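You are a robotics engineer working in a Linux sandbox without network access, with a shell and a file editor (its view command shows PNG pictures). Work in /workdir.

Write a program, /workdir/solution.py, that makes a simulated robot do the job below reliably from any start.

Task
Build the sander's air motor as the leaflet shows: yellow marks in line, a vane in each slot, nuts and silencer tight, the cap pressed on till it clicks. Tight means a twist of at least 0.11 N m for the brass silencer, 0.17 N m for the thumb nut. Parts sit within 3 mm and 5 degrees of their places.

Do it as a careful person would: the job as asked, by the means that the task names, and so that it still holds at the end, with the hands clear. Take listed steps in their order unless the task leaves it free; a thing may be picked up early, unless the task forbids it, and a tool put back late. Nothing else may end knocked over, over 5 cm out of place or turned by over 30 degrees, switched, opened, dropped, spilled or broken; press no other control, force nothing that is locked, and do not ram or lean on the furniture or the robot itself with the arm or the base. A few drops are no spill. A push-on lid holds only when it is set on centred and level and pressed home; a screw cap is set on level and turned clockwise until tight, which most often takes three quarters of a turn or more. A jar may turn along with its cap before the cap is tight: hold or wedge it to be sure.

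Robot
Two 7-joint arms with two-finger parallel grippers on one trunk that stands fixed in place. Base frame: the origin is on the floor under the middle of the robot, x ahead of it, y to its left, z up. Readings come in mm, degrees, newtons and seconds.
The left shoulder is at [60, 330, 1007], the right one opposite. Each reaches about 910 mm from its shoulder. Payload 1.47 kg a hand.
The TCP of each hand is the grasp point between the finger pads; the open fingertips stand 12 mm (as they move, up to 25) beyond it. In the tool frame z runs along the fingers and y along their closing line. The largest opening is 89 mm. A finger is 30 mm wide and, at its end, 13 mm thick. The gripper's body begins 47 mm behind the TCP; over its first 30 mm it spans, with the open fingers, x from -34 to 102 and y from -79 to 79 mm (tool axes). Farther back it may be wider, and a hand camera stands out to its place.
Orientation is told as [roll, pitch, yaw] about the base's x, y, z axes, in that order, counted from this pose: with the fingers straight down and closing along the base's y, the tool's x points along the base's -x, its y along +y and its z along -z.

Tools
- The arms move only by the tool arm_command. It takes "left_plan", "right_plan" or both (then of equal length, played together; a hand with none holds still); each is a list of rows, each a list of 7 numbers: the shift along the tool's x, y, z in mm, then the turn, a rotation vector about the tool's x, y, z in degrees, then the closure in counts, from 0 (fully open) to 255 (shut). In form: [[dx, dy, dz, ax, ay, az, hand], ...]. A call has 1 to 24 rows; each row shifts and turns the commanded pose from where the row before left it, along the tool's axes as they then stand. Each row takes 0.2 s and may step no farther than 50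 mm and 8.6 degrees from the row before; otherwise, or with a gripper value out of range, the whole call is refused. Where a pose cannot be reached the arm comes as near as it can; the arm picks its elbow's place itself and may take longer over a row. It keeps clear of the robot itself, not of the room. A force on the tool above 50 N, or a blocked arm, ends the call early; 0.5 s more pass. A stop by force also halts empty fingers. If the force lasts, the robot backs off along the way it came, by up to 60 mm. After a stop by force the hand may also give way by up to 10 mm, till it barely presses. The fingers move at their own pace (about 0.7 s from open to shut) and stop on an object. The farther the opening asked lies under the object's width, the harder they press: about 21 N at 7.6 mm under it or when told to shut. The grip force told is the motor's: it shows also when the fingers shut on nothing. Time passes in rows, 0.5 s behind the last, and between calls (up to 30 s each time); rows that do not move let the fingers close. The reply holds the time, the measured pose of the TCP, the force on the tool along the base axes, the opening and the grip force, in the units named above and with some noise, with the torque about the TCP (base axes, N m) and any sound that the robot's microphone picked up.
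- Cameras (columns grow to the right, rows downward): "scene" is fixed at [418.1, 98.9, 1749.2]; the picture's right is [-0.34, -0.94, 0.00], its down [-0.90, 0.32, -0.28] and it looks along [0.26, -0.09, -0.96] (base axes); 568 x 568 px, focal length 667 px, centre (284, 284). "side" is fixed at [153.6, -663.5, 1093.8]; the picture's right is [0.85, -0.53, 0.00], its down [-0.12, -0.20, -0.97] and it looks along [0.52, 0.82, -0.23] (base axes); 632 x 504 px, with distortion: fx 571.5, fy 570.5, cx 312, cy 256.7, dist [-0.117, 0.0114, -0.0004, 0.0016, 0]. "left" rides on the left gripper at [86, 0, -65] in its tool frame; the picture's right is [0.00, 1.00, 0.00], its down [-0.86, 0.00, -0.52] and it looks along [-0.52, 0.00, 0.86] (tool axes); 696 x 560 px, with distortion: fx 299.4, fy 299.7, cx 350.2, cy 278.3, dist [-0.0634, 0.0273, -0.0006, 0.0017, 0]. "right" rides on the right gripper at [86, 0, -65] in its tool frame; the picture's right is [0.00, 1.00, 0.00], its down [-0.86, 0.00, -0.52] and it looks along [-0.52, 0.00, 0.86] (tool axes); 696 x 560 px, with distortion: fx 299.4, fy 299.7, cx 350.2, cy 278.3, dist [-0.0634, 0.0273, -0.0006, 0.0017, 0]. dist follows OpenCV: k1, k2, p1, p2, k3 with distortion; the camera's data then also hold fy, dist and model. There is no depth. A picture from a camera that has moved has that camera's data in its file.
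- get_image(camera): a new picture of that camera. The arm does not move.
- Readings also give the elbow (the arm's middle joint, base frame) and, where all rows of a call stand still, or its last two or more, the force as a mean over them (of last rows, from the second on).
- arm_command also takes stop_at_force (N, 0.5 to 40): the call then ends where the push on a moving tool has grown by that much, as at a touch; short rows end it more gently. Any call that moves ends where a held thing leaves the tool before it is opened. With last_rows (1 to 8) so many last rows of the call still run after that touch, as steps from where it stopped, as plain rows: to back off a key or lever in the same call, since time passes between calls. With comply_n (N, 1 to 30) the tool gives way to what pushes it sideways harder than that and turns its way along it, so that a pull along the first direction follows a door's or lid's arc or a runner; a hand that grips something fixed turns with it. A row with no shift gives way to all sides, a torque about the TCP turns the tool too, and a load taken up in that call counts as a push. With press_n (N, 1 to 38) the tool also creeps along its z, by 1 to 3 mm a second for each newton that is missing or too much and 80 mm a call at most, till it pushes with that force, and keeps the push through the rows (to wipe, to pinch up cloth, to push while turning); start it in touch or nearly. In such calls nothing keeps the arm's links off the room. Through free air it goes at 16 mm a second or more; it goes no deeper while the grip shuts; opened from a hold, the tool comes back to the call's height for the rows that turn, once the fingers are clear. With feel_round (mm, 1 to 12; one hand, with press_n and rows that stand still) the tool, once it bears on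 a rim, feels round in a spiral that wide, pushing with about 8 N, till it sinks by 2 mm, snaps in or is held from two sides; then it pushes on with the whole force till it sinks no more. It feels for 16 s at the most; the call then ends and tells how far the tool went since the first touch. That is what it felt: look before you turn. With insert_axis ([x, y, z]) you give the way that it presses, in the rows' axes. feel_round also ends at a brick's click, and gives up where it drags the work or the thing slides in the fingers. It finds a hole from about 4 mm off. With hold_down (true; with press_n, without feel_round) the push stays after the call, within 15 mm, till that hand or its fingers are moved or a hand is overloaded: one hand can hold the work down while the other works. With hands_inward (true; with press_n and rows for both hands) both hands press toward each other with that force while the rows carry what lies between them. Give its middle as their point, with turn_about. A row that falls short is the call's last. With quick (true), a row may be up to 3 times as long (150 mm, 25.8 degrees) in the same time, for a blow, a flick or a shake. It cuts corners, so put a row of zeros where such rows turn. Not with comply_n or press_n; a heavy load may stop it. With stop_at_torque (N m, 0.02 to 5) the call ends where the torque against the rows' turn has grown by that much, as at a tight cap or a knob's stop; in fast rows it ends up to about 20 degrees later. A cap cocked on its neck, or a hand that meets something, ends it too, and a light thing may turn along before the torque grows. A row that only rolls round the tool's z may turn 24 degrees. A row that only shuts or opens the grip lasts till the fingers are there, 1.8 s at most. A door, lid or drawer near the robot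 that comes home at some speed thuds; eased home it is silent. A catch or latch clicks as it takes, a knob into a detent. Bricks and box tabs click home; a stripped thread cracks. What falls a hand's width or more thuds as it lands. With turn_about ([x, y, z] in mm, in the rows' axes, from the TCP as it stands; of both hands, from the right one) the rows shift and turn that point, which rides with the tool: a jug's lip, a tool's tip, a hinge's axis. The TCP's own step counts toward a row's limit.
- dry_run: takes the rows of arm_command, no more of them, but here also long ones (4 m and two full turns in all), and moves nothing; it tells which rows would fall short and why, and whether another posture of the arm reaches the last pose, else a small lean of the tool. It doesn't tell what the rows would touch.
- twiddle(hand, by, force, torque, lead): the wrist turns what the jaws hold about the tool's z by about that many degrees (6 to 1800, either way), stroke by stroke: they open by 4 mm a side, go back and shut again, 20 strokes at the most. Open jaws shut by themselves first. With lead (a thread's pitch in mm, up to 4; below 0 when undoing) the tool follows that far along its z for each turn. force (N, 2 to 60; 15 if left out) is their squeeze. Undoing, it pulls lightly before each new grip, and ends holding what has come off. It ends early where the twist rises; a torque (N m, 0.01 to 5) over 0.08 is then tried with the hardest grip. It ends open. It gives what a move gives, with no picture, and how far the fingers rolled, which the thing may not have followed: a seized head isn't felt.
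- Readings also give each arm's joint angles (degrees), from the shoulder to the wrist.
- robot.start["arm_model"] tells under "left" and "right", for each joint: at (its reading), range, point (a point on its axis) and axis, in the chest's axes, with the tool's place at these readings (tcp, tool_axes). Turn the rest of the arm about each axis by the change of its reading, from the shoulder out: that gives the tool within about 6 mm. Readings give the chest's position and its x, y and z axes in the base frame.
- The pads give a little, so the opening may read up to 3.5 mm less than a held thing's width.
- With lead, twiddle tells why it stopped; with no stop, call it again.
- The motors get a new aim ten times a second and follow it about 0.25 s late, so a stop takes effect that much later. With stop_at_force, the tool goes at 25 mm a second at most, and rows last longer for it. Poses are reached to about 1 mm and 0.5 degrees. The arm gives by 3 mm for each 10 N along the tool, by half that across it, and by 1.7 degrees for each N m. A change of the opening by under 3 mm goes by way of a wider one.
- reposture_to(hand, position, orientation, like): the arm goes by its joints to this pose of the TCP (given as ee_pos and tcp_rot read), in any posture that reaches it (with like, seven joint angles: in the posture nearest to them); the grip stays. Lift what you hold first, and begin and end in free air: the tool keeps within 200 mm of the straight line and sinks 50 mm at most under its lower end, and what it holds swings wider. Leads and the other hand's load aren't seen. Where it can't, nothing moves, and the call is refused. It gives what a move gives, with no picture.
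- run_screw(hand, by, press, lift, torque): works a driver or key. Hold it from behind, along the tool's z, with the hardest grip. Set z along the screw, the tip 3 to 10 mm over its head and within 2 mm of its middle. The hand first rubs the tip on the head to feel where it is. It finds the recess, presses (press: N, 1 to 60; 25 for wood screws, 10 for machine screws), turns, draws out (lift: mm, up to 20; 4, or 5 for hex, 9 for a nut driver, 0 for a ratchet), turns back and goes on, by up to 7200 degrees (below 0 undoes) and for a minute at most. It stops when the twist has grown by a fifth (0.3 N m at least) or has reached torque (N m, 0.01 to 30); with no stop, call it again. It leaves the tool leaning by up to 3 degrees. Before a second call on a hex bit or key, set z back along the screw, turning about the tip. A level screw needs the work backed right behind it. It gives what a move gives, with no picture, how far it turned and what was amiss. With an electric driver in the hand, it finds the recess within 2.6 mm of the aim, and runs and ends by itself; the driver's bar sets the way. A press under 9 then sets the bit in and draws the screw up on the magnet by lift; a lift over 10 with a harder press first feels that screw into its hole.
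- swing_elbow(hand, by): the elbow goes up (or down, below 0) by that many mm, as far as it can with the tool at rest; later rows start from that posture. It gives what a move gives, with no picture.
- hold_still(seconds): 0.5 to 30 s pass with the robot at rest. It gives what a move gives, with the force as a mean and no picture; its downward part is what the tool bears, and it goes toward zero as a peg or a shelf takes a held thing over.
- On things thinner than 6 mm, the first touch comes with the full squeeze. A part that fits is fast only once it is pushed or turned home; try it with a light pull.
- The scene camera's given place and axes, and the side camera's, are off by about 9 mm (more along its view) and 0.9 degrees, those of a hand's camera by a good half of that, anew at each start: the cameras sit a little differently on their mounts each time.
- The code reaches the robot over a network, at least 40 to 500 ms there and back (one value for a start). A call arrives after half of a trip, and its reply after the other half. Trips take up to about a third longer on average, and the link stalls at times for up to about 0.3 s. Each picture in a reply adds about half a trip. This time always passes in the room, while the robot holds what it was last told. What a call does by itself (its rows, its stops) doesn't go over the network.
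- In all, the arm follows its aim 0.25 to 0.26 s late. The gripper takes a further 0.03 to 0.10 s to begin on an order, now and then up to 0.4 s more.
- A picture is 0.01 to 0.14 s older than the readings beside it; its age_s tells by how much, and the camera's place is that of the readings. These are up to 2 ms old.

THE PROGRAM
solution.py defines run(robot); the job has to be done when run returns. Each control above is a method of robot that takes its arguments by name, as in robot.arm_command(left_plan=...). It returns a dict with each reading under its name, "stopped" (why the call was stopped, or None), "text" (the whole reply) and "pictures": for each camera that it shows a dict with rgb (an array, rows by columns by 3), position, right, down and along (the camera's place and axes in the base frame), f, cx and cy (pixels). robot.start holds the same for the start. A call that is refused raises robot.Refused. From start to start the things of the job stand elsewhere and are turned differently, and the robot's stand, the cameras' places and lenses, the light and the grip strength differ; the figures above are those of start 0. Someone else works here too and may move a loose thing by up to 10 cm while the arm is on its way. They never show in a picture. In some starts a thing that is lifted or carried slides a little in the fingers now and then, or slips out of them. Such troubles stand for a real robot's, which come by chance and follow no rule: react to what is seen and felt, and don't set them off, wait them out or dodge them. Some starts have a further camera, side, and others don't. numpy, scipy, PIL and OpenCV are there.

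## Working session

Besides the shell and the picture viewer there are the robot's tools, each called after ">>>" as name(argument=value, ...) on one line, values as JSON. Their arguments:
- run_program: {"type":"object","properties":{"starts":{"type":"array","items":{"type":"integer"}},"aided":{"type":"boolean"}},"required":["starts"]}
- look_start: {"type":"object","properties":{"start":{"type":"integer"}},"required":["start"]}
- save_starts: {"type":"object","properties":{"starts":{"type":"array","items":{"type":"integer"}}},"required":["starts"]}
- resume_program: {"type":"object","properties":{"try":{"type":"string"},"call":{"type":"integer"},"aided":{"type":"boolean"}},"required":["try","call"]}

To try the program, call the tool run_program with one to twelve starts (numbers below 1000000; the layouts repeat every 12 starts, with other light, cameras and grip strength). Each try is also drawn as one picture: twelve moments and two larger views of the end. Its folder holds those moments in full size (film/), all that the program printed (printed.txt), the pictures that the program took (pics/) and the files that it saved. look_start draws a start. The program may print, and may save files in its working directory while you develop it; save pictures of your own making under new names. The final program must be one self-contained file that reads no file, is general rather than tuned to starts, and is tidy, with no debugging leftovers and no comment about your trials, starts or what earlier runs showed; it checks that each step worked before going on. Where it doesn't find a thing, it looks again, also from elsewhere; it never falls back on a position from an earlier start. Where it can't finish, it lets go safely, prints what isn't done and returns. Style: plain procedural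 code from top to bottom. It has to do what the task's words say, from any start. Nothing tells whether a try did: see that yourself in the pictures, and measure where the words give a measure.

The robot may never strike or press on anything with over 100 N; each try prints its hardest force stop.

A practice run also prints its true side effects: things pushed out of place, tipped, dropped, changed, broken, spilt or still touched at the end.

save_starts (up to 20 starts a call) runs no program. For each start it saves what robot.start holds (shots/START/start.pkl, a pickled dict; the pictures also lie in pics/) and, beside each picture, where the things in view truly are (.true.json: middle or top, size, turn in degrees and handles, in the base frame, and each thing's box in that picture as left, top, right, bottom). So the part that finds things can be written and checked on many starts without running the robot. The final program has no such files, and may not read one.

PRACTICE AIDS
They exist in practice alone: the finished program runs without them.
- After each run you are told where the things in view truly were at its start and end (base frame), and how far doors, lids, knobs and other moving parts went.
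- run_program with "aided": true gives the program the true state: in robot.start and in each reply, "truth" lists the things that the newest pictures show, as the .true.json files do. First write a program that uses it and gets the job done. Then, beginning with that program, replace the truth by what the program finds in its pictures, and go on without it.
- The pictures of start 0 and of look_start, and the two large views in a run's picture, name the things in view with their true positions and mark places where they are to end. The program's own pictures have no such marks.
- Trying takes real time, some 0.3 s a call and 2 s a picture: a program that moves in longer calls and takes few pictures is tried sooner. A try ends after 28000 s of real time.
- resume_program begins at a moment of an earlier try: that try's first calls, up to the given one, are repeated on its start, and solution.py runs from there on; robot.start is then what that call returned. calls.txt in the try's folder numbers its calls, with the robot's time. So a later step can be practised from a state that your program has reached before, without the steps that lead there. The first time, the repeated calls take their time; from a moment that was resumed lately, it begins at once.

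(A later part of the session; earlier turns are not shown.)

```bash
cd /workdir && cat src/d_move.py
```

```text
# ---------------------------------------------------------------- the arms

ARM_LENGTH = 640.0  # from shoulder to wrist, a little short of stretched


def command(name, **arguments):
    try:
        reply = getattr(state["robot"], name)(**arguments)
    except state["robot"].Refused as refusal:
        raise Mishap(f"the robot refused: {refusal}") from refusal
    if "time" in reply:
        state["reading"] = reply
        state["heard"] += str(reply.get("heard", ""))
    return reply


def tool(hand):
    """The measured pose of a hand."""
    result = pose(state["reading"][hand + "_ee_pos"])
    result[:3, :3] = Rotation.from_euler("xyz", state["reading"][hand + "_tcp_rot"], degrees=True).as_matrix()
    return result @ FINGERS_DOWN


def opening(hand):
    return state["reading"][hand + "_grip_width"]


def force(hand):
    return np.array(state["reading"][hand + "_contact_force"], float)


def wrist_offset(hand, frame):
    """From the last joint to the shoulder, along each of the tool's axes."""
    way = state["shoulder"][hand] - frame[..., :3, 3] + 247 * frame[..., :3, 2]
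    return np.einsum("...i,...ij->j...", way, frame[..., :3, :3])


def stretch(hand, frame):
    """The distance from shoulder to wrist that a pose needs."""
    x, y, z = wrist_offset(hand, frame)
    return np.hypot(np.hypot(x, y) - 76, z)


def roll(hand, frame):
    """About how far the last joint stands from its lower end at a pose, from 0 to 360."""
    x, y, _ = wrist_offset(hand, frame)
    return SIDE[hand] * np.degrees(np.arctan2(y, x)) % 360


def droop(hand, frame):
    """The sine of the angle by which the hand hangs down from the forearm, with the elbow up."""
    fingers, length = frame[..., :3, 2], stretch(hand, frame)
    way = frame[..., :3, 3] - 247 * fingers - state["shoulder"][hand]
    far = np.linalg.norm(way[..., :2], axis=-1)
    dip = np.arccos(np.clip((351 ** 2 + length ** 2 - 298 ** 2) / (2 * 351 * length), -1, 1)) + np.radians(12.7)
    slope = np.arctan2(way[..., 2], far) - dip
    return np.sin(slope) * (fingers[..., :2] * way[..., :2]).sum(-1) / far - np.cos(slope) * fingers[..., 2]


def bearing_of(hand, frame):
    x, y = frame[:2, 3] - state["shoulder"][hand][:2]
    return np.degrees(np.arctan2(y, x))


def within_reach(hand, frame):
    """The pose, drawn toward the shoulder as far as the arm needs."""
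    frame = frame.copy()
    way = state["shoulder"][hand][:2] - frame[:2, 3]
    for _ in range(100):
        if stretch(hand, frame) <= ARM_LENGTH + 4:
            break
        frame[:2, 3] += 2 * way / np.linalg.norm(way)
    return frame


def hand_pose(place, yaw, lean=(0, 0, 0)):
    return pose(place, lean) @ upright((0, 0, 0), yaw) @ FINGERS_DOWN


def yaw_and_lean(frame):
    level = frame @ FINGERS_DOWN
    yaw = yaw_of(level)
    return yaw, turn_of(level @ upright((0, 0, 0), -yaw))


def line(hand, start, goal, step, turns=0):
    """Poses from start to goal, no farther apart than a row may be."""
    (yaw, lean), (end_yaw, end_lean) = yaw_and_lean(start), yaw_and_lean(goal)
    swing = wrap(end_yaw - yaw) + 360 * turns
    angle = np.hypot(swing, np.linalg.norm(end_lean - lean))
    count = int(np.ceil(max(np.linalg.norm(goal[:3, 3] - start[:3, 3]) / step, angle / 7.8, 1e-6)))
    return [within_reach(hand, hand_pose(start[:3, 3] + s * (goal[:3, 3] - start[:3, 3]), yaw + s * swing,
                                         lean + s * (end_lean - lean))) for s in np.arange(1, count + 1) / count]


def resume_aim(hand):
    """Takes up the commanded pose anew, from the measured one and the arm's give."""
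    frame = tool(hand)
    push = force(hand) @ frame[:3, :3]
    state["aim"][hand] = frame @ pose(-push * (0.15, 0.15, 0.3) * (np.linalg.norm(push) > 2.5))


def follow(hand, poses, **options):
    """Plays poses as rows, split where they lie too far apart. Tells why that was stopped, or None."""
    path = [state["aim"][hand]]
    for frame in poses:
        start = path[-1]
        step = inverse(start) @ frame
        count = int(max(np.linalg.norm(step[:3, 3]) / 48, np.linalg.norm(turn_of(step)) / 8.4)) + 1
        path += [start @ pose(s * step[:3, 3], s * turn_of(step)) for s in np.arange(1, count + 1) / count]
    for first in range(1, len(path), 24):
        rows = []
        for frame in path[first:first + 24]:
            step = inverse(state["aim"][hand]) @ frame
            rows.append([*map(float, step[:3, 3]), *map(float, turn_of(step)), state["closure"][hand]])
            state["aim"][hand] = frame
        stopped = command("arm_command", **{hand + "_plan": rows}, **options)["stopped"]
        if stopped or "press_n" in options:
            resume_aim(hand)
            return stopped
    if np.linalg.norm(force(hand)) < 2.5:
        miss = inverse(state["aim"][hand]) @ tool(hand)
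        share = 1.0 if np.linalg.norm(miss[:3, 3]) > 4 or np.linalg.norm(turn_of(miss)) > 2 else 0.2
        state["aim"][hand] = state["aim"][hand] @ pose(share * miss[:3, 3], share * turn_of(miss))
    return None


def move(hand, goal, step=20.0, **options):
    """A straight move that turns the hand the short way."""
    return follow(hand, line(hand, state["aim"][hand], goal, step), **options)


def arrived(hand, goal):
    miss = inverse(goal) @ tool(hand)
    return np.linalg.norm(miss[:3, 3]) < 5 and np.linalg.norm(turn_of(miss)) < 2.5


def descend(hand, goal, step, limit):
    """A move straight down that ends at a touch. Tells whether it did."""
    stopped = move(hand, goal, step, stop_at_force=limit)
    if stopped and gap(tool(hand), goal) < 2:
        state["aim"][hand] = raised(goal, state["aim"][hand][2, 3] - goal[2, 3])
    return bool(stopped)


def lift(hand, height):
    move(hand, raised(state["aim"][hand], height), 10)


def ask_opening(hand, width):
    """Sets the opening that the fingers go to during the next rows."""
    state["closure"][hand] = int(np.clip(round((88.9 - width) / 0.35), 0, 255))


def set_fingers(hand, width):
    """Opens or shuts the fingers to a width, and waits for them."""
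    ask_opening(hand, width)
    follow(hand, [state["aim"][hand]])


def hand_points(width):
    """Points on the fingers, the gripper's body and its camera, in the tool's frame."""
    tip, half = fingertip(width), width / 2
    levels = [(tip - back, 15, half, half + 13 + back / 6) for back in (0, 4, 8, 12, 16, 24, 32)]
    levels += [(tip - 50, 17, half, half + 30), (-47, 34, 0, half + 36), (-77, 34, 0, 79)]
    points = [(x, sign * y, z) for z, wide, inner, outer in levels for x in np.linspace(-wide, wide, 5)
              for y in np.linspace(inner, outer, 3) for sign in (1, -1)]
    points += [(x, y, z) for x in (50, 70, 86, 104) for y in (-22, 0, 22) for z in (-47, -80)]
    points += [(x, y, z) for radius, z in ((50, -115), (50, -155), (55, -200), (75, -247)) for x, y in circle(radius, count=12)]
    return np.array(points)


def holding(hand):
    """Tells whether the fingers still stand as wide as the part that they took."""
    return abs(opening(hand) - state["held"][hand]["width"] + 0.5) < 2.8


def check_hold(hand):
    if hand in state["held"] and not holding(hand):
        raise Mishap(f"the {kind_of(state['held'][hand]['name'])} slipped in the fingers")


def route(hand, goal):
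    """Poses that lead up, across above everything on the bench, and down to a goal."""
    start, points = state["aim"][hand], hand_points(20)
    if hand in state["held"]:
        held = state["held"][hand]
        points = np.vstack([points, carry(held["pose"], np.vstack(SOLIDS[kind_of(held["name"])]))])

    def above(frame):
        return within_reach(hand, raised(frame, max(0, state["bench"] + 122 - carry(frame, points)[:, 2].min())))

    def wound(frame, about):
        return about + wrap(SIDE[hand] * (yaw_and_lean(frame)[0] - bearing_of(hand, frame)) - about)

    winding = wound(goal, roll(hand, goal)) - wound(start, 180 + state["reading"][hand + "_joint angles"][6])
    swing = SIDE[hand] * winding + wrap(bearing_of(hand, goal) - bearing_of(hand, start))
    turns = round((swing - wrap(yaw_and_lean(goal)[0] - yaw_and_lean(start)[0])) / 360)
    if not turns and gap(start, goal) < 12 and np.linalg.norm(turn_of(inverse(start) @ goal)) < 12:
        return line(hand, start, goal, 15)
    across = [above(frame) for frame in line(hand, above(start), above(goal), 40, turns)]
    return line(hand, start, above(start), 22) + across + line(hand, above(goal), goal, 22)


def unwind(hand):
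    """Brings an arm that has wound itself up back into its usual posture, high over the bench."""
    home = (450.0, SIDE[hand] * 330.0, state["bench"] + 290)
    frame = state["aim"][hand].copy()
    frame[2, 3] = home[2]
    move(hand, frame)
    command("reposture_to", hand=hand, position=list(map(float, home)), orientation=[0, 0, 180],
            like=[0, -17, 0, 125, 0, 70, 0])
    resume_aim(hand)


def travel(hand, goal, width=None):
    """Goes to a pose by way of free air. A pose that the arm fails to get to is not planned again."""
    if width is not None:
        ask_opening(hand, width)
    goal = within_reach(hand, goal)
    for attempt in range(4):
        if attempt == 2:
            unwind(hand)
        stopped = follow(hand, route(hand, goal))
        check_hold(hand)
        if arrived(hand, goal):
            return
        print("  fell short", attempt, stopped, (inverse(goal) @ tool(hand))[:3, 3], turn_of(inverse(goal) @ tool(hand)), state["reading"][hand + "_joint angles"])  # dbg
        resume_aim(hand)
        if stopped and "left the tool" not in stopped:
            break
    state["barred"][hand].append(goal)
    raise Mishap(f"the {hand} arm did not get to its goal")


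def park(hand):
    """Takes a hand out of the other one's way and out of the overhead camera's."""
    goal = hand_pose((400, SIDE[hand] * 470, 1000), SIDE[hand] * 120)
    if gap(state["aim"][hand], goal) > 20:
        travel(hand, goal)


# ---------------------------------------------------------------- the cameras

def make_view(camera, picture):
    view = dict(picture, eye=camera_pose(picture), image=picture["rgb"] * state["gains"][camera])
    if camera in HANDS:
        view["tool"] = view["eye"] @ inverse(state["told mount"][camera])
        view["hand"], view["opening"] = camera, opening(camera)
    view["eye"] = view["eye"] @ state["mount error"][camera]
    return view


def look(camera):
    return make_view(camera, command("get_image", camera=camera)["pictures"][camera])


def begin(robot):
    start = robot.start
    state.update(robot=robot, reading=start, bench=BENCH_Z, gains={}, housing={}, things={}, held={}, heard="",
                 taken=set(), missed=set(), strayed={}, barred={hand: [] for hand in HANDS}, closure=dict.fromkeys(HANDS, 0))
    state["mount error"] = {camera: np.eye(4) for camera in start["pictures"]}
    state["aim"] = {hand: tool(hand) for hand in HANDS}
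    state["told mount"] = {hand: inverse(tool(hand)) @ camera_pose(start["pictures"][hand]) for hand in HANDS}
    state["shoulder"] = {hand: np.add(start["chest position"], start["arm_model"][hand]["point"][0]) for hand in HANDS}
    for camera, picture in start["pictures"].items():
        view = dict(picture, eye=camera_pose(picture), image=picture["rgb"].astype(np.float32))
        state["gains"][camera] = white_balance(view)


def calibrate(hand, guess):
    """Looks at the fixed housing from all sides, to find it and to find how this hand's camera sits."""
    park(OTHER[hand])
    middle = carry(guess, (0, -26, 0))
    ahead = bearing_of(hand, pose(middle))
    views, matches = [], []
    for turned, tilt in ((300, 8), (230, 22), (160, 8), (90, 20), (25, 12)):
        lean = tilt * np.array([np.sin(np.radians(ahead)), -np.cos(np.radians(ahead)), 0])
        goal = hand_pose(middle + (0, 0, 105), ahead + SIDE[hand] * turned, lean)
        goal[:3, 3] -= 25 * goal[:3, 0] + 30 * goal[:3, 2] * (1, 1, 0)
        travel(hand, goal, 89)
        view = look(hand)
        rough = search(view, "housing", guess, shifts(guess, 36, 2.0, (-2, 0, 2)))
        guesses = np.vstack([shifts(raised(rough, z), 12, 1.5) for z in range(-18, 19, 3)])
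        rough = search(view, "housing", rough, guesses)
        found, seen = fit([view], "housing", rough, (5, 5, 5, 1, 1, 3), reaches=(7, 5, 3, 2))
        print("cal", hand, found[:3, 3].round(1), round(seen.mean(), 2))  # dbg
        if seen.mean() > 0.5:
            views.append(view)
            matches.append(match_edges(view, "housing", found, 2))
    if len(views) < 3:
        raise Mishap("the housing could not be measured")

    def mounted(view, v):
        return dict(view, eye=view["eye"] @ pose(v[:3], v[3:6]))

    def housing(v):
        return guess @ pose(v[6:9], v[9:])

    def errors(v):
        return np.concatenate([misfit(mounted(view, v), housing(v), m) for view, m in zip(views, matches)])

    values = np.zeros(12)
    for scale in (30, 5, 1, 0.5):
        values = robust_step(errors, values, (10, 10, 10, 1, 1, 1, 30, 30, 10, 0.02, 0.02, 5), scale)
    state["things"]["housing"] = state["housing"][hand] = housing(values)
    felt = press((0, -72, 0), hands=[hand])
    guess = raised(housing(values), felt)
    values[6:] = 0
    for scale in (2, 0.5, 0.4, 0.4):
        if scale < 0.5:
            matches = [match_edges(mounted(view, values), "housing", housing(values), 2) for view in views]
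        values = robust_step(errors, values, (10, 10, 10, 1, 1, 1, 5, 5, 0.01, 0.01, 0.01, 5), scale)
    print("calibrated", hand, values.round(2), housing(values)[:3, 3].round(2), np.median(abs(errors(values))).round(3))  # dbg
    if np.median(abs(errors(values))) > 0.6 or abs(felt) > 4:
        raise Mishap(f"the {hand} hand's camera could not be calibrated")
    state["mount error"][hand] = state["mount error"][hand] @ pose(values[:3], values[3:6])
    state["housing"][hand] = upright(housing(values)[:3, 3], yaw_of(housing(values)))
```

```bash
cd /workdir && cat src/e_grasp.py
```

```text
# ---------------------------------------------------------------- choosing a grasp

# For each upright part: its width between the pads, the height on it that the pads reach down to,
# and the lowest that a fingertip's corner may come.
GRIPS = {
    "bearing": (32.0, 4.0, 2.0), "rotor": (40.0, 33.0, 27.0), "cylinder": (58.7, 12.0, 6.0),
    "vane": (3.6, 22.0, 18.0), "plate": (58.7, 2.5, 1.8), "nut": (24.4, 7.5, 3.0),
    "cap": (44.8, 4.0, 2.5), "silencer": (22.5, 10.5, 9.5),
}

# For each part that lies anyhow: the widths that it can be pinched at, each with its heights on
# the part and with the directions across it.
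ANY_WAY = np.c_[circle(1), np.zeros(24)]
PINCHES = {
    "bearing": [(32.0, [5], ANY_WAY)], "rotor": [(40.0, [38], ANY_WAY)], "nut": [(24.4, [12.5], ANY_WAY)],
    "cap": [(44.8, [6], ANY_WAY)], "silencer": [(22.5, [13], ANY_WAY)],
    "cylinder": [(58.7, [16], ANY_WAY[::12])], "plate": [(58.7, [5], ANY_WAY[::12])],
    "vane": [(11.8, [7, 24], ANY_WAY[::12]), (3.6, [7, 24], ANY_WAY[6::12]), (31.2, [15.6], [(0, 0, 1), (0, 0, -1)])],
}

# The room that upright things take: centre, half sizes of a core, rounding round it, and height.
BULK = {
    "bearing": [((0, 0), (0, 0), 16, 10)], "nut": [((0, 0), (0, 0), 12.5, 18)], "cap": [((0, 0), (0, 0), 22.5, 14)],
    "rotor": [((0, 0), (0, 0), 20, 53.5), ((0, 0), (0, 0), 6, 68)],
    "silencer": [((0, 0), (0, 0), 12, 18), ((0, 0), (0, 0), 9, 42)],
    "vane": [((0, 0), (6, 2), 0, 31)],
    "cylinder": [((0, 0), (0, 0), 29.5, 32), ((0, 0), (0, 22), 20, 32), ((0, 0), (0, 45), 10, 32)],
    "plate": [((0, 0), (0, 0), 29.5, 10), ((0, 0), (0, 22), 20, 10), ((0, 0), (0, 45), 10, 10),
              ((0, 0), (0, 0), 19.5, 15)],
    "vane block": [((0, 0), (24, 100), 0, 20)], "rotor block": [((0, 0), (32, 60), 0, 32)],
    "housing": [((0, -26), (34, 86), 0, 0), ((0, -26), (49.5, 107.5), 0, -27)]
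               + [((0, y), (0, 0), 3, STUD_TOP) for y in STUD_Y]
               + [((x, y - 26), (0, 0), 4.5, -23) for x in (-41, 41) for y in (-99, 99)],
}


def stands(frame):
    return tilt_of(frame) < 8


def distance_to_things(points, without=None):
    """How far points are from the nearest thing on the bench, up to 99."""
    least = np.full(points.shape[:-1], 99.0)
    for name, frame in state["things"].items():
        if name == without or np.linalg.norm(points[..., ::16, :2] - frame[:2, 3], axis=-1).min() > 180:
            continue
        pieces = BULK[kind_of(name)]
        if not stands(frame):
            body = carry(frame, np.vstack(SOLIDS[kind_of(name)]))
            frame = pose(body.mean(0))
            pieces = [((0, 0), np.ptp(body, axis=0)[:2] / 2, 0, body[:, 2].max() - frame[2, 3])]
        local = carry(inverse(frame), points)
        for centre, half, rounding, top in pieces:
            beside = np.linalg.norm(np.maximum(abs(local[..., :2] - centre) - half, 0), axis=-1) - rounding
            least = np.minimum(least, np.maximum(beside, local[..., 2] - top))
    return least


def clearance(frames, width, without=None):
    """For each of some hand poses, its least distance from the bench, the things on it and
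    the leaflet, which leans back from just behind the farthest parts."""
    frames, body = np.array(frames), hand_points(width)
    points = body @ frames[:, :3, :3].transpose(0, 2, 1) + frames[:, None, :3, 3]
    height = points[..., 2] - state["bench"]
    bench = np.where(body[:, 2] < -20, height - 4, np.where(height > 0.2, 30, 0))
    leaflet = np.maximum(815, frames[:, :1, 3] + 25 * frames[:, :1, 2] + 40) + 0.65 * height - points[..., 0]
    return np.min([bench, leaflet, distance_to_things(points + (0, 0, 0.5), without)], (0, 2))


def grip_pose(kind, yaw, tilt):
    """The hand's pose in an upright part's frame. The hand leans about the closing line only, so
    that the pads lie flat on the part; the part then sits nearer to the fingertips' lower corner.
    A vane is held by the pads' edge instead, which keeps the fingers off the rotor's shaft."""
    width, reach_down, corner = GRIPS[kind]
    aside = -9.0 if kind == "vane" else np.clip(0.45 * tilt, -8, 8)
    drop = 15 * abs(np.sin(np.radians(tilt))) - aside * np.sin(np.radians(tilt))
    tip = upright((0, 0, max(reach_down, corner + drop)), yaw) @ FINGERS_DOWN @ pose(turn=(0, tilt, 0))
    return tip @ pose((aside, 0, -fingertip(width)))


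def usual_grips(kind):
    """The ways to hold an upright part: its width, how much wider the fingers open, the grips and their costs."""
    yaws = {"vane": (0, 180), "cylinder": (90, 270, 78, 102, 258, 282)}
    yaws["plate"] = yaws["cylinder"]
    tilts = (6,) if kind == "vane" else range(-40, 45, 5)
    grips = np.array([grip_pose(kind, yaw, tilt) for yaw in yaws.get(kind, range(0, 360, 15)) for tilt in tilts])
    return [(GRIPS[kind][0], 14, grips, np.zeros(len(grips)))]


def odd_grips(kind, part):
    """The ways to hold a part as it lies, told like the usual ones. The fingertips' lower corner
    goes as far below the pinched point as what the part lies on allows."""
    groups = []
    for width, heights, directions in PINCHES[kind]:
        grips, costs = [], []
        for closing in np.array(directions) @ part[:3, :3].T:
            if abs(closing[2]) > (0.5 if kind == "vane" else 0.12):
                continue
            down = (closing * closing[2] - (0, 0, 1)) / np.linalg.norm(closing[:2])
            level = np.eye(4)
            level[:3, :3] = np.transpose([np.cross(closing, down), closing, down])
            for height in heights:
                level[:3, 3] = carry(part, (0, 0, height))
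                below = min(9.0, level[2, 3] - lowest(kind, part) - 0.6)
                for tilt in range(-65, 70, 5):
                    sine, cosine = np.sin(np.radians(tilt)), np.cos(np.radians(tilt))
                    for aside in (0, 7, 11, 14, -7, -11, -14):
                        depth = (below - 15 * abs(sine) - aside * sine) / cosine
                        if min(depth, 15 - abs(aside)) > 0.35 * below and depth < 14:
                            hand = level @ pose(turn=(0, tilt, 0)) @ pose((-aside, 0, depth - fingertip(width)))
                            grips.append(inverse(part) @ hand)
                            costs.append(10 + 0.4 * abs(aside) - 0.5 * depth)
        if grips:
            groups.append((width, 8, np.array(grips), np.array(costs)))
    return groups


def strain(hand, frames):
    """How awkward poses are for an arm; infinite where they cannot be held or left upward."""
    length = np.maximum(stretch(hand, frames), stretch(hand, raised(frames, 20)))
    margin, hang, lean = 180 - abs(roll(hand, frames) - 180), droop(hand, frames), 180 - tilt_of(frames)
    cost = (0.5 * np.maximum(0, length - 622) + 0.3 * np.maximum(0, 30 - margin) + 40 * np.maximum(0, 0.1 - hang)
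            + 0.3 * lean + 0.02 * np.maximum(0, lean - 40) ** 2)
    barred = (length > ARM_LENGTH) | (margin < 10) | (hang < -0.15) | (lean > 66)
    for frame in state["barred"][hand]:
        barred = barred | (gap(frames, frame) < 60) & ((frames[..., :3, :3] * frame[:3, :3]).sum((-1, -2)) > 2.92)
    return np.where(barred, np.inf, cost)


def roll_between(hand, a, b):
    return abs(roll(hand, a) - roll(hand, b))


def best_grasp(hand, name, targets, target_costs):
    """The easiest way to take a part and to put it at one of the targets, or None. A vane goes into
    the rotor, which is the target that costs nothing, in its usual grip only."""
    kind, part = kind_of(name), state["things"][name]
    groups = usual_grips(kind) if stands(part) else []
    if np.any(target_costs) or not stands(part) and kind != "vane":
        groups += odd_grips(kind, part)
    best, limit = None, np.inf
    for width, gape, grips, costs in groups:
        costs = costs + strain(hand, part @ grips) + 0.02 * roll_between(hand, part @ grips, state["aim"][hand])
        grips, costs = grips[costs < limit], costs[costs < limit]
        if not len(grips):
            continue
        room = np.minimum(*(clearance(part @ grips, width + more, name) for more in (0, gape)))
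        grips, costs = grips[room > 1], (costs + 2 * np.maximum(0, 8 - room))[room > 1]
        ends = targets @ grips[:, None]
        totals = costs[:, None] + target_costs + strain(hand, ends) + 0.02 * roll_between(hand, ends, part @ grips[:, None])
        order = np.argsort(totals, None)
        for first in range(0, min(len(order), 6000), 100):
            rows, columns = np.unravel_index(order[first:first + 100], totals.shape)
            if not totals[rows[0], columns[0]] < limit:
                break
            room = np.minimum(*(clearance(ends[rows, columns], width + more, name) for more in (0, 8)))
            sums = np.where(room > 0.8, totals[rows, columns] + np.maximum(0, 6 - room), np.inf)
            if sums.min() < limit:
                limit, at = sums.min(), sums.argmin()
                best = {"cost": limit, "hand": hand, "name": name, "width": width, "gape": gape, "grip": grips[rows[at]],
                        "target": targets[columns[at]], "targets": (targets, target_costs)}
    return best


def easiest(plans):
    return min(filter(None, plans), key=lambda plan: plan["cost"], default=None)


def resting_places(hand, name, next_hands):
    """Poses at free spots of the bench in which a part can be set down for a better grip, and their
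    costs. Upright is best; a part that lies should lie across the way to the shoulder."""
    kind = kind_of(name)
    spots = np.array([(x, y, state["bench"]) for x in range(500, 760, 15) for y in range(-400, 401, 15)])
    room = distance_to_things(spots[:, None], name)[:, 0] - np.ptp(np.vstack(SOLIDS[kind]), axis=0).max() / 2
    far = {h: np.linalg.norm((spots - state["shoulder"][h])[:, :2], axis=1) for h in HANDS}
    farthest = np.maximum(far[hand], np.min([far[h] for h in next_hands], 0))
    ranks = (0.02 * np.linalg.norm(spots - state["things"][name][:3, 3], axis=1) + 0.1 * np.maximum(0, farthest - 560)
             + 0.3 * np.maximum(0, 60 - room) + np.where((room > 15) & (farthest < 680), 0, np.inf))
    turns = RESTS[kind] + {"vane": [(180, 0, 0)], "plate": [(60, 0, 0), (-60, 0, 0)]}.get(kind, [])
    places, costs = [], []
    for _ in range(4):
        spot_at, rank = spots[ranks.argmin()], ranks.min()
        ranks[np.linalg.norm(spots - spot_at, axis=1) < 60] = np.inf
        ahead = bearing_of(hand, pose(spot_at))
        for turn in turns:
            lying = pose(turn=turn) @ pose((0, 0, -MIDDLE[kind]))
            lying = raised(lying, -lowest(kind, lying))
            tilt = tilt_of(lying) % 180 if kind == "vane" else tilt_of(lying)
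            for yaw in range(0, 360, 15):
                places.append(upright(spot_at, ahead + yaw) @ lying)
                along = abs((upright((0, 0, 0), yaw) @ lying)[0, 2]) * (kind != "plate")
                costs.append(1 + rank + 2 * tilt + 100 * along)
    return np.array(places), np.array(costs)


# ---------------------------------------------------------------- knowing where things are

LOOSE = {"bearing": 2, "rotor block": 1, "cylinder": 1, "vane block": 1, "plate": 1, "nut": 2, "cap": 1}
STANDS_IN = {"rotor": "rotor block", "silencer": "rotor block", "vane": "vane block"}
GOOD_SCORE = {"bearing": 0.5, "cap": 0.6, "nut": 0.5, "cylinder": 0.45, "plate": 0.68, "housing": 0.65,
              "vane block": 0.72, "rotor block": 0.72}
LOOKOUTS = [(560, 230), (560, -200), (720, 200), (720, -170), (600, 20), (760, 20), (620, -380), (620, 400)]


def wanted(kind):
    """The names of the things of a kind that have not been taken yet."""
    count = {"vane": 5, **LOOSE}.get(kind, 1)
    names = [f"{kind} {k + 1}" for k in range(count)] if count > 1 else [kind]
    return [name for name in names if name not in state["taken"]]


def loose(kind):
    """Those of them whose place is known."""
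    return [name for name in wanted(kind) if name in state["things"]]


def note(name, frame):
    """Records where a thing is, and with a block where the parts in it are."""
    state["things"][name] = frame
    if name == "rotor block":
        contents = {"rotor": pose((0, 26, 10)), "silencer": pose((0, -34, 25))}
    elif name == "vane block":
        contents = {f"vane {k + 1}": pose((0, (2 - k) * VANE_PITCH, 8)) for k in range(5)}
    else:
        contents = {}
    for part, place in contents.items():
        if part not in state["taken"] and part not in state["strayed"]:
            state["things"][part] = frame @ place


def mislay(name, near):
    """Counts a part as lying anyhow, somewhere near a pose."""
    state["things"].pop(name, None)
    state["taken"].discard(name)
    state["strayed"][name] = near[:3, 3]


def miss(name):
    """Forgets where the parts of a kind are, as one was not as expected, and ends the attempt.
    The second time, that one counts as lying anyhow."""
    if name in state["missed"] or name in state["strayed"]:
        mislay(name, state["things"][name])
    else:
        for other in set(loose(kind_of(name))) - set(state["strayed"]):
            del state["things"][other]
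    state["missed"].add(name)
    raise Mishap(f"the {kind_of(name)} could not be gripped")


def survey(view, kinds):
    """Finds the loose things of some kinds in a view, where they stand as they should."""
    for kind in kinds:
        names = wanted(kind)
        if not names or any(name in state["strayed"] for name in names):
            continue
        found = [frame for score, frame in spot(view, kind, count=len(names)) if score > GOOD_SCORE[kind]]
        if found and kind in GRIPS:
            for name in loose(kind):
                del state["things"][name]
        for name, frame in zip(names, found):
            if kind == "vane block" and name in state["things"]:
                turned = abs(wrap(yaw_of(frame) - yaw_of(state["things"][name]))) > 90
                frame = frame @ upright((0, 0, 0), 180 * turned)
            note(name, frame)
            show("  survey " + name, frame)  # dbg


def look_round(place, sides=(50, 170, 290)):
    """Views of a spot from several sides, by the nearer hand."""
    hand = min(HANDS, key=lambda h: np.linalg.norm(place[:2] - state["shoulder"][h][:2]))
    park(OTHER[hand])
    ahead = np.radians(bearing_of(hand, pose(place)))
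    views = []
    for turned in sorted(sides, reverse=bool(roll(hand, state["aim"][hand]) > 180)):
        goals = np.array([within_reach(hand, hand_pose((*place[:2], state["bench"]), np.degrees(ahead) + SIDE[hand] * turned,
                                                       (lean * np.sin(ahead), -lean * np.cos(ahead), 0)) @ pose((0, 0, -height)))
                          for lean in (0, 12, 24) for height in (85, 110, 135, 160)])
        aside = np.linalg.norm(np.cross(np.r_[place[:2], state["bench"]] - goals[:, :3, 3], goals[:, :3, 2]), axis=1)
        costs = aside + 0.3 * goals[:, 2, 3] - 0.5 * tilt_of(goals) + 20 * np.maximum(0, 18 - clearance(goals, 89))
        travel(hand, goals[costs.argmin()], 89)
        views.append(look(hand))
    return views


def examine(name, near):
    """Looks from all sides for a part that lies anyhow near a place. Tells whether it was made out."""
    kind = kind_of(name)
    frame = make_out(look_round(near), kind, near)
    if frame is not None and np.linalg.norm((middle_of(kind, frame) - near)[:2]) > 35:
        near = middle_of(kind, frame)
        frame = make_out(look_round(near), kind, near)
    if frame is not None:
        show(f"  examined {name} tilt {tilt_of(frame):.0f} middle {middle_of(kind, frame)}", frame)  # dbg
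        state["things"][name], state["strayed"][name] = frame, middle_of(kind, frame)
    return frame is not None


def overviews():
    """Views of the bench: from overhead first, then from the hands, part by part."""
    for hand in HANDS:
        park(hand)
    yield look("scene")
    for x, y in LOOKOUTS:
        hand = "left" if y > 0 else "right"
        park(OTHER[hand])
        travel(hand, hand_pose((x, y, state["bench"] + 230), bearing_of(hand, pose((x, y, 0))) + SIDE[hand] * 20), 89)
        yield look(hand)


def find(kind):
    """Makes sure that a part of a kind has been found, and every one of them that has strayed."""
    def sought():
        unknown = [name for name in wanted(kind) if name not in state["things"]]
        return [name for name in unknown if name in state["strayed"]] or ([] if loose(kind) else unknown)

    if not sought():
        return
    tried = []
    for view in overviews():
        survey(view, [STANDS_IN.get(kind, kind)] if "tool" in view else LOOSE)
        for name in sought():
            last = state["strayed"].get(name)
            places = [place for place, _ in patches(view, kind, (700, 0), (320, 560), 1.5)[0]]
            if last is not None:
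                places = sorted(places, key=lambda place: np.linalg.norm(place - last))[:3] + [last]
            for place in places[:4]:
                if all(np.linalg.norm((place - other)[:2]) > 30 for other in tried):
                    tried.append(place)
                    if examine(name, place):
                        break
        if not sought():
            return
    raise Trouble(f"the {kind} is nowhere to be seen")


def measure(view, kind, guess, reach=9.0):
    """An upright part's exact pose near a guess, and the share of its edges seen there."""
    yaws = {"rotor": np.arange(-36, 36, 4), "slots": np.arange(-36, 36, 3), "cylinder": np.arange(-8, 9, 2),
            "plate": np.arange(-8, 9, 2), "vane": (-4, 0, 4)}.get(kind, (0,))
    rough = search(view, kind, guess, shifts(guess, reach, 1.0, yaws))
    frame, found = fit([view], kind, rough, (3, 3, 0.03, 0.01, 0.01, 4 if len(yaws) > 1 else 0.01))
    return frame, found.mean()
```

```bash
cd /workdir && cat src/f_handle.py src/g_steps.py
```

```text
# ---------------------------------------------------------------- taking and placing

def spun(frame, period=15):
    return [frame @ upright((0, 0, 0), yaw) for yaw in range(0, 360, period)]


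def sight(plan):
    """Goes over an upright part, measures where it stands, and gives the plan anew for that place."""
    hand, name = plan["hand"], plan["name"]
    travel(hand, raised(state["things"][name] @ plan["grip"], 40), min(89, GRIPS[kind_of(name)][0] + 30))
    part, share = measure(look(hand), kind_of(name), state["things"][name])
    show(f"  {name} seen {share:.2f} off {gap(part, state['things'][name]):.1f}", part)  # dbg
    if share < SEEN:
        miss(name)
    state["things"][name] = part
    return best_grasp(hand, name, *plan["targets"]) or miss(name)


def grasp(plan):
    """Takes a part as planned and lifts it. The fingertips feel for what a flat part lies on."""
    hand, name, width, grip = plan["hand"], plan["name"], plan["width"], plan["grip"]
    kind, part = kind_of(name), state["things"][name]
    goal = part @ grip
    print(f"  grasp {name} {hand} w {width} cost {plan['cost']:.0f} lean {180 - tilt_of(goal):.0f} droop {droop(hand, goal):.2f} roll {roll(hand, goal):.0f} -> lean {180 - tilt_of(plan['target'] @ grip):.0f} droop {droop(hand, plan['target'] @ grip):.2f} roll {roll(hand, plan['target'] @ grip):.0f} tilt {tilt_of(plan['target']):.0f} at", plan['target'][:3, 3].round())  # dbg
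    travel(hand, raised(goal, 24), width + plan["gape"])
    flat = carry(goal, hand_points(width))[:, 2].min() < lowest(kind, part) + 1 and not stands(part)
    descend(hand, raised(goal, -2.5 * flat), 1.5 if flat else 4, 3 if flat else 6)
    if tool(hand)[2, 3] > goal[2, 3] + 2.5 or not arrived(hand, goal):
        print("  touched on the way down", tool(hand)[2, 3] - goal[2, 3], force(hand))  # dbg
        lift(hand, 30)
        miss(name)
    print("  down", tool(hand)[:3, 3] - goal[:3, 3], force(hand), state["reading"][hand + "_joint angles"])  # dbg
    set_fingers(hand, 0)
    in_hand = inverse(tool(hand)) @ part
    in_hand[1, 3] = inverse(grip)[1, 3]
    if kind == "vane" and stands(part):
        in_hand[:3, :3] = inverse(grip)[:3, :3]
    state["held"][hand] = {"name": name, "width": width, "pose": in_hand, "origin": part}
    if not holding(hand):
        print("  not held", opening(hand))  # dbg
        del state["held"][hand]
        set_fingers(hand, max(width, opening(hand)) + plan["gape"])
        lift(hand, 30)
        miss(name)
    state["taken"].add(name)
    del state["things"][name]
    lift(hand, 30)
    check_hold(hand)


def release(hand):
    """Opens the fingers and draws them up. Gives the name of the part that they held."""
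    look(hand)  # dbg
    held = state["held"].pop(hand)
    set_fingers(hand, held["width"] + 8)
    lift(hand, 30)
    return held["name"]


def feel_in(hand, width=3):
    """Feels round with the held part, which rests on something, till it sinks or is held from two sides."""
    down = [float(part) for part in -tool(hand)[2, :3]]
    follow(hand, [state["aim"][hand]] * 3, press_n=8, feel_round=width, insert_axis=down)
    told(state["reading"])  # dbg


def set_down(hand, place, hover, into_block=False):
    """Lowers the held part onto the bench or into its block, and lets go of it."""
    goal = place @ inverse(state["held"][hand]["pose"])
    travel(hand, raised(goal, hover))
    descend(hand, raised(goal, -3), 1.5, 3)
    if into_block and tool(hand)[2, 3] > goal[2, 3] + 8 and holding(hand):
        feel_in(hand, 5)
        descend(hand, raised(state["aim"][hand], goal[2, 3] - state["aim"][hand][2, 3]), 1.5, 3)
    print("  set down", tool(hand)[:3, 3] - goal[:3, 3], force(hand), state["reading"][hand + "_joint angles"])  # dbg
    lift(hand, 0.8)
    name = release(hand)
    if into_block or stands(place) and name not in state["strayed"]:
        state["taken"].discard(name)
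        state["things"][name] = place
    else:
        mislay(name, place)


def put_back(hand):
    """Frees a hand after a mishap: what it still holds goes back to where it came from."""
    held = state["held"][hand]
    set_fingers(hand, 0)
    if opening(hand) < 1:
        mislay(state["held"].pop(hand)["name"], tool(hand))
        return
    look(hand)  # dbg
    held["width"] = opening(hand)
    set_down(hand, held["origin"], 45, kind_of(held["name"]) in STANDS_IN and held["name"] not in state["strayed"])


def fetch(kind, places, entry, hands=HANDS):
    """Takes a part of a kind and brings it over one of some places of the housing's frame, higher
    than its entry height. A part that cannot go there as it lies is first set down in a better
    way; strays come first. Gives the hand and that place."""
    targets = state["things"]["housing"] @ np.array(places)
    for _ in range(5):
        find(kind)
        plan = None
        for names in ([name for name in loose(kind) if name in state["strayed"]], loose(kind)):
            plan = (plan or easiest(best_grasp(hand, name, targets, 0) for name in names for hand in hands)
                    or easiest(best_grasp(hand, name, *resting_places(hand, name, hands)) for name in names for hand in HANDS))
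        if not plan:
            miss(loose(kind)[0])
        hand = plan["hand"]
        park(OTHER[hand])
        if stands(state["things"][plan["name"]]):
            plan = sight(plan)
        grasp(plan)
        if plan["targets"][0] is targets:
            place = inverse(state["things"]["housing"]) @ plan["target"]
            travel(hand, raised(state["housing"][hand] @ place @ inverse(state["held"][hand]["pose"]), entry + 10))
            look(hand)  # dbg
            return hand, place
        set_down(hand, plan["target"], 15)
    raise Mishap(f"the {kind} could not be set upright")


NUDGES = [(0, 0), (0, 0), (0, 0.7), (0, -0.7), (0.8, 0), (-0.8, 0), (0, 0), (0.7, 1.2), (-0.7, -1.2), (-0.7, 1.2), (0.7, -1.2)]


def lower(hand, seat, entry, end, enough, limit=7.0):
    """Lowers the held part from above its entry height to its end height, or till it rests lower
    than enough. Wherever it lands on an edge it tries a little aside, and at last it feels round."""
    in_hand = state["held"][hand]["pose"]
    height = entry + 7
    for nudge in NUDGES + [None]:
        if nudge:
            goal = seat @ pose((*nudge, 0)) @ inverse(in_hand)
            move(hand, raised(goal, height + 2.5))
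        else:
            feel_in(hand, 5)
            goal[:2, 3] = state["aim"][hand][:2, 3]
        touched = holding(hand) and descend(hand, raised(goal, end), limit / 3, limit)
        height = (tool(hand) @ in_hand)[2, 3] - seat[2, 3]
        show(f"  lower {nudge} {touched} F {force(hand)}", inverse(seat) @ tool(hand) @ in_hand)  # dbg
        if height < enough or not holding(hand):
            return
    raise Mishap(f"the {kind_of(state['held'][hand]['name'])} does not go in")


def press(place, newtons=0, hands=HANDS):
    """Touches a spot of the housing's frame with shut fingertips, and presses on it if asked.
    Gives the height over that spot at which it was felt in the end."""
    options = []
    for hand in hands:
        aim = state["aim"][hand]
        point = carry(state["housing"][hand], place) + (0, 0, fingertip(0))
        frames = np.array([hand_pose(point, yaw) for yaw in yaw_and_lean(aim)[0] + np.arange(0, 360, 15)])
        costs = (strain(hand, frames) + 0.05 * roll_between(hand, frames, aim) + 0.1 * gap(frames, aim)
                 + 10 * np.maximum(0, 7 - clearance(raised(frames, 7), 0)))
        options.append((costs.min(), hand, frames[costs.argmin()]))
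    _, hand, goal = min(options, key=lambda option: option[0])
    park(OTHER[hand])
    travel(hand, raised(goal, 14), 0)
    touched = descend(hand, raised(goal, -5), 2, 4)
    print("  touch", hand, tool(hand)[2, 3] - goal[2, 3], force(hand))  # dbg
    if touched and newtons:
        follow(hand, [state["aim"][hand]] * 10, press_n=newtons)
        print("  pressed", tool(hand)[2, 3] - goal[2, 3], force(hand), state["heard"][-8:])  # dbg
    height = tool(hand)[2, 3] - goal[2, 3]
    move(hand, raised(goal, 35), 10)
    return height


def views_of(place):
    """Views of a spot of the housing's frame, each with the housing's pose for it: first by the
    hand that is there, then from all sides."""
    point = state["things"]["housing"] @ place
    hand = min(HANDS, key=lambda h: gap(state["aim"][h], point))
    yield look(hand), state["housing"][hand]
    for view in look_round(point[:3, 3]):
        yield view, state["housing"][view["hand"]]


def check_seat(name, place):
    """Makes sure by eye that a part sits at its place in the housing's frame. Gives its pose there."""
    kind = kind_of(name)
    state["things"][name] = state["things"]["housing"] @ place
    for view, housing in views_of(place):
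        found, share = measure(view, kind, housing @ place, 2)
        show(f"  {kind} seated {share:.2f}", inverse(housing @ place) @ found)  # dbg
        if share > 0.35 and gap(found, housing @ place) < 2.5:
            return inverse(housing) @ found
    mislay(name, state["things"][name])
    raise Mishap(f"the {kind} does not sit at its place")


def slot(angle, radius=14.2, z=14.5):
    """A vane's pose over the rotor's slot at an angle, in the housing's frame."""
    return upright((0, 0, z), angle) @ pose((radius, 0, 0))


def count_vanes(expected):
    """Looks which slots of the rotor are empty. Tells whether as many as expected hold a vane."""
    fill = np.zeros(5)
    for view, housing in views_of(pose()):
        rotor, share = measure(view, "slots", housing @ upright((0, 0, ROTOR_Z), state["rotor yaw"]), 1)
        if share < SEEN:
            continue
        state["rotor yaw"] = yaw_of(inverse(housing) @ rotor)
        angles = state["rotor yaw"] + 72 * np.arange(5)
        tops = np.array([carry(housing @ slot(angle, 0, 31), np.linspace((11, 0, 0), (18, 0, 0), 8)) for angle in angles])
        fill = np.maximum(fill, materials(colours(view, pixels(view, tops)))["brown"].mean(1))
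        print("  slots", round(share, 2), angles.round() % 360, fill)  # dbg
        state["empty slots"] = np.flatnonzero(fill < 0.4)
        taken = [name for name in state["taken"] if kind_of(name) == "vane"]
        for name, angle in zip(taken, angles[fill >= 0.4]):
            state["things"][name] = state["things"]["housing"] @ slot(angle, z=0.3)
        if len(state["empty slots"]) == 5 - expected:
            return True
    return False


# ---------------------------------------------------------------- turning things tight

def reach_round(foot, height, width, yaw=None):
    """Sets the open fingers of the better hand upright round a part that stands at a spot of the
    housing's frame, with their tips at a height over its foot. Gives the hand."""
    goals = {}
    for hand in HANDS:
        point = carry(state["housing"][hand], foot) + (0, 0, height + fingertip(width))
        ahead = bearing_of(hand, pose(point)) - 45 if yaw is None else yaw_of(state["housing"][hand]) + yaw
        goals[hand] = hand_pose(point, ahead)
    hand = min(HANDS, key=lambda h: stretch(h, goals[h]))
    park(OTHER[hand])
    travel(hand, raised(goals[hand], 25), width + 10)
    if descend(hand, goals[hand], 3, 5):
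        lift(hand, 30)
        raise Mishap("the fingers do not get round the part")
    return hand


def stroke(hand, width, angle, pitch):
    """Grips, turns clockwise, opens and turns back. Tells whether the twist rose on the way;
    the hand then stays where that happened."""
    count = int(np.ceil(abs(angle) / 24))
    step = angle / count
    ask_opening(hand, width - 8)
    shut = state["closure"][hand]
    ask_opening(hand, width + 8)
    wide = state["closure"][hand]
    rows = ([[0, 0, 0, 0, 0, 0, shut]] + [[0, 0, pitch * step / 360, 0, 0, step, shut]] * count
            + [[0, 0, 0, 0, 0, 0, wide]] + [[0, 0, 0, 0, 0, -step, wide]] * count)
    stopped = command("arm_command", **{hand + "_plan": rows}, stop_at_torque=0.1)["stopped"]
    if stopped:
        print("  stroke", stopped)  # dbg
        resume_aim(hand)
    else:
        state["aim"][hand] = raised(state["aim"][hand], -pitch * angle / 360)
    return bool(stopped)


def twist(hand, angle):
    """Rolls the hand clockwise by a small angle and gives the torque that then resists it."""
    rows = [[0, 0, 0, 0, 0, turn, state["closure"][hand]] for turn in (angle, 0, 0)]
    command("arm_command", **{hand + "_plan": rows})
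    state["aim"][hand] = state["aim"][hand] @ upright((0, 0, 0), angle)
    return state["reading"][hand + "_wrist_torque"][2]


# ---------------------------------------------------------------- the steps

def find_housing():
    """The housing's rough pose, and the overhead view that shows it."""
    for hand in HANDS:
        park(hand)
    view = look("scene")
    score, guess = spot(view, "housing")[0]
    show(f"housing {score:.2f}", guess)  # dbg
    if score < GOOD_SCORE["housing"]:
        raise Mishap("the housing is not to be seen")
    return raised(guess, HOUSING_HEIGHT), view


def get_ready():
    guess, view = find_housing()
    for hand in ("right", "left"):
        calibrate(hand, guess)
    housing = state["things"]["housing"] = state["housing"]["left"]
    state["bench"] = np.mean([state["housing"][hand][2, 3] for hand in HANDS]) - HOUSING_HEIGHT
    offset = pose((*(housing[:2, 3] - guess[:2, 3]), 0))
    state["mount error"]["scene"] = inverse(view["eye"]) @ offset @ view["eye"]
    survey(next(overviews()), LOOSE)


def fit_bearing(height):
    hand, place = fetch("bearing", spun(pose((0, 0, height + 7.8))), 2)
    place = raised(place, -7.8)
    lower(hand, state["housing"][hand] @ place, 10, 6.8, 8.3)
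    name = release(hand)
    felt = press((0, 0, height + 10), 15)
    check_seat(name, place)
    if abs(felt) > 2.5:
        raise Trouble("the bearing does not go home")


def fit_rotor():
    hand, place = fetch("rotor", spun(pose((0, 0, ROTOR_Z))), 22)
    lower(hand, state["housing"][hand] @ place, 22, -3, 9)
    state["rotor yaw"] = yaw_of(check_seat(release(hand), place))


def fit_cylinder():
    hand, place = fetch("cylinder", [pose()], 52)
    lower(hand, state["housing"][hand] @ place, 52, -3, 12)
    check_seat(release(hand), place)
    if not count_vanes(0):
        raise Trouble("the rotor's slots cannot be made out")


def fit_vane():
    """A vane goes in where the bore is a little wider than it needs. It then swings the rotor on,
    which brings the next slot there, and is let go where the bore keeps it deep in its slot."""
    empty = state["empty slots"]
    angle = ((state["rotor yaw"] + 72 * empty - 165) % 360).min() + 165
    hand, place = fetch("vane", spun(slot(angle), 180), 17.5, ["right"])
    facing, housing = inverse(slot(angle)) @ place, state["housing"][hand]
    rotor, share = measure(look(hand), "slots", housing @ upright((0, 0, ROTOR_Z), angle), 1)
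    show(f"  rotor {share:.2f} for {angle:.1f}", inverse(housing) @ rotor)  # dbg
    if share > SEEN:
        angle += wrap(yaw_of(inverse(housing) @ rotor) - angle, 72)
        housing = upright(np.r_[(rotor[:2, 3] + housing[:2, 3]) / 2, housing[2, 3]], yaw_of(housing))
    lower(hand, housing @ slot(angle) @ facing, 17.5, 0, 7, 4)
    if holding(hand):
        grip = facing @ inverse(state["held"][hand]["pose"])
        follow(hand, [housing @ slot(*at) @ grip for at in np.linspace((angle, 14.2), (156, 13.4), 12)[1:]])
        print("  swung", force(hand))  # dbg
    name = release(hand)
    if not count_vanes(6 - len(empty)):
        mislay(name, housing)
        raise Mishap("the vane is not in its slot")


def fit_plate():
    hand, place = fetch("plate", spun(pose((0, 0, PLATE_Z)), 180), 19)
    lower(hand, state["housing"][hand] @ place, 19, -3, 10)
    check_seat(release(hand), place)


def set_on_thread(kind, feet, entry):
    """Sets a nut or the silencer on one of some threads, given by where its foot is to end."""
    hand, place = fetch(kind, [frame for foot in feet for frame in spun(pose(foot) @ pose((0, 0, 4)))], entry - 4)
    place = raised(place, -4)
    lower(hand, state["housing"][hand] @ place, entry, 0, entry + 8, 4)
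    if holding(hand):
        feel_in(hand)
        show("  felt", inverse(state["housing"][hand] @ place) @ tool(hand) @ state["held"][hand]["pose"])  # dbg
    check_seat(release(hand), raised(place, THREAD_START))


def set_nut():
    seated = [state["things"][name] for name in state["taken"] if kind_of(name) == "nut"]
    free = [y for y in STUD_Y if all(gap(nut, state["things"]["housing"] @ pose((0, y, 0))) > 10 for nut in seated)]
    set_on_thread("nut", [(0, y, NUT_Z) for y in free], 12)


def tighten_nut(y):
    """Quick strokes run the nut nearly down; the last turn and the twist are done with the hardest grip."""
    width, height = GRIPS["nut"][0], THREAD_START
    for _ in range(3):
        hand = reach_round((0, y, NUT_Z + max(0, height)), 8.5, width)
        for _ in range(max(1, int((height - 1) / NUT_PITCH * 360 / 264))):
            if stroke(hand, width, 264, NUT_PITCH):
                set_fingers(hand, 0)
                for _ in range(3):
                    twist(hand, -24)
                set_fingers(hand, width + 8)
                break
        for _ in range(3):
            stopped = command("twiddle", hand=hand, by=720, lead=NUT_PITCH, torque=NUT_TORQUE)["stopped"] or ""
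            told(state["reading"])  # dbg
            resume_aim(hand)
            if stopped:
                break
        set_fingers(hand, width + 8)
        lift(hand, 30)
        height = press((0, y, NUT_Z + 18))
        if "torque" in stopped and abs(height) < 2:
            return
    raise Trouble("the nut does not get tight")


def fit_cap():
    hand, place = fetch("cap", spun(pose((0, 0, CAP_Z + 1))), 6)
    state["heard"] = ""
    lower(hand, state["housing"][hand] @ place, 6, -2, 1.5, 5)
    check_seat(release(hand), place)
    for newtons in (15, 25, 35):
        press((0, 0, CAP_Z + 14.7), newtons)
        if "snap" in state["heard"] or "click" in state["heard"]:
            return
    raise Trouble("the cap did not click")


def set_silencer():
    set_on_thread("silencer", [(0, PORT_Y, SILENCER_Z)], 10)


def tighten_silencer():
    """Quarter turns keep the pads on the silencer's flats; the last one goes in small steps, by feel."""
    width, height = GRIPS["silencer"][0], THREAD_START
    for _ in range(3):
        hand = reach_round((0, PORT_Y, SILENCER_Z + max(0, height)), 10, width, -45)
        first_yaw, torque = yaw_and_lean(state["aim"][hand])[0], 0
        for _ in range(int(height / SILENCER_PITCH * 4) + 4):
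            if stroke(hand, width, 90, SILENCER_PITCH):
                break
        for _ in range(4):
            set_fingers(hand, 0)
            while torque < SILENCER_TORQUE and wrap(first_yaw - yaw_and_lean(state["aim"][hand])[0]) < 92:
                torque = twist(hand, 4)
                print("  twist", torque, opening(hand), force(hand))  # dbg
            set_fingers(hand, width + 8)
            if torque >= SILENCER_TORQUE:
                break
            move(hand, state["aim"][hand] @ upright((0, 0, 0), -90))
        lift(hand, 45)
        height = press((0, PORT_Y, SILENCER_Z + 42))
        if torque >= SILENCER_TORQUE and abs(height) < 2:
            return
    raise Trouble("the silencer does not get tight")


STEPS = [
    ("finding the housing", get_ready),
    ("lower bearing", fit_bearing, -10),
    ("rotor", fit_rotor),
    ("cylinder", fit_cylinder),
    *[(f"vane {k + 1}", fit_vane) for k in range(5)],
    ("end plate", fit_plate),
    ("upper bearing", fit_bearing, PLATE_Z + 5),
    *[(f"nut {k + 1}", set_nut) for k in range(2)],
    *[(f"tightening nut {k + 1}", tighten_nut, y) for k, y in enumerate(STUD_Y)],
    ("cap", fit_cap),
    ("silencer", set_silencer),
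    ("tightening the silencer", tighten_silencer),
]


def persist(title, step, *arguments):
    """Does a step, and after a mishap frees the hands and begins it anew."""
    for attempt in range(1, ATTEMPTS + 1):
        try:
            for hand in list(state["held"]):
                put_back(hand)
            return step(*arguments)
        except Mishap as mishap:
            if attempt == ATTEMPTS:
                raise
            print(f"{title}: {mishap}; trying again")
            for hand in HANDS:
                resume_aim(hand)


def clear_hands():
    for hand in HANDS:
        park(hand)


def run(robot):
    begin(robot)
    for done, step in enumerate(STEPS):
        try:
            persist(*step)
        except Trouble as trouble:
            print(f"Stopped: {trouble}. Not done: {', '.join(title for title, *_ in STEPS[done:])}.")
            break
    else:
        print("The air motor is built.")
    try:
        persist("clearing the hands", clear_hands)
    except Trouble as trouble:
        print(f"The hands are not clear: {trouble}.")
```

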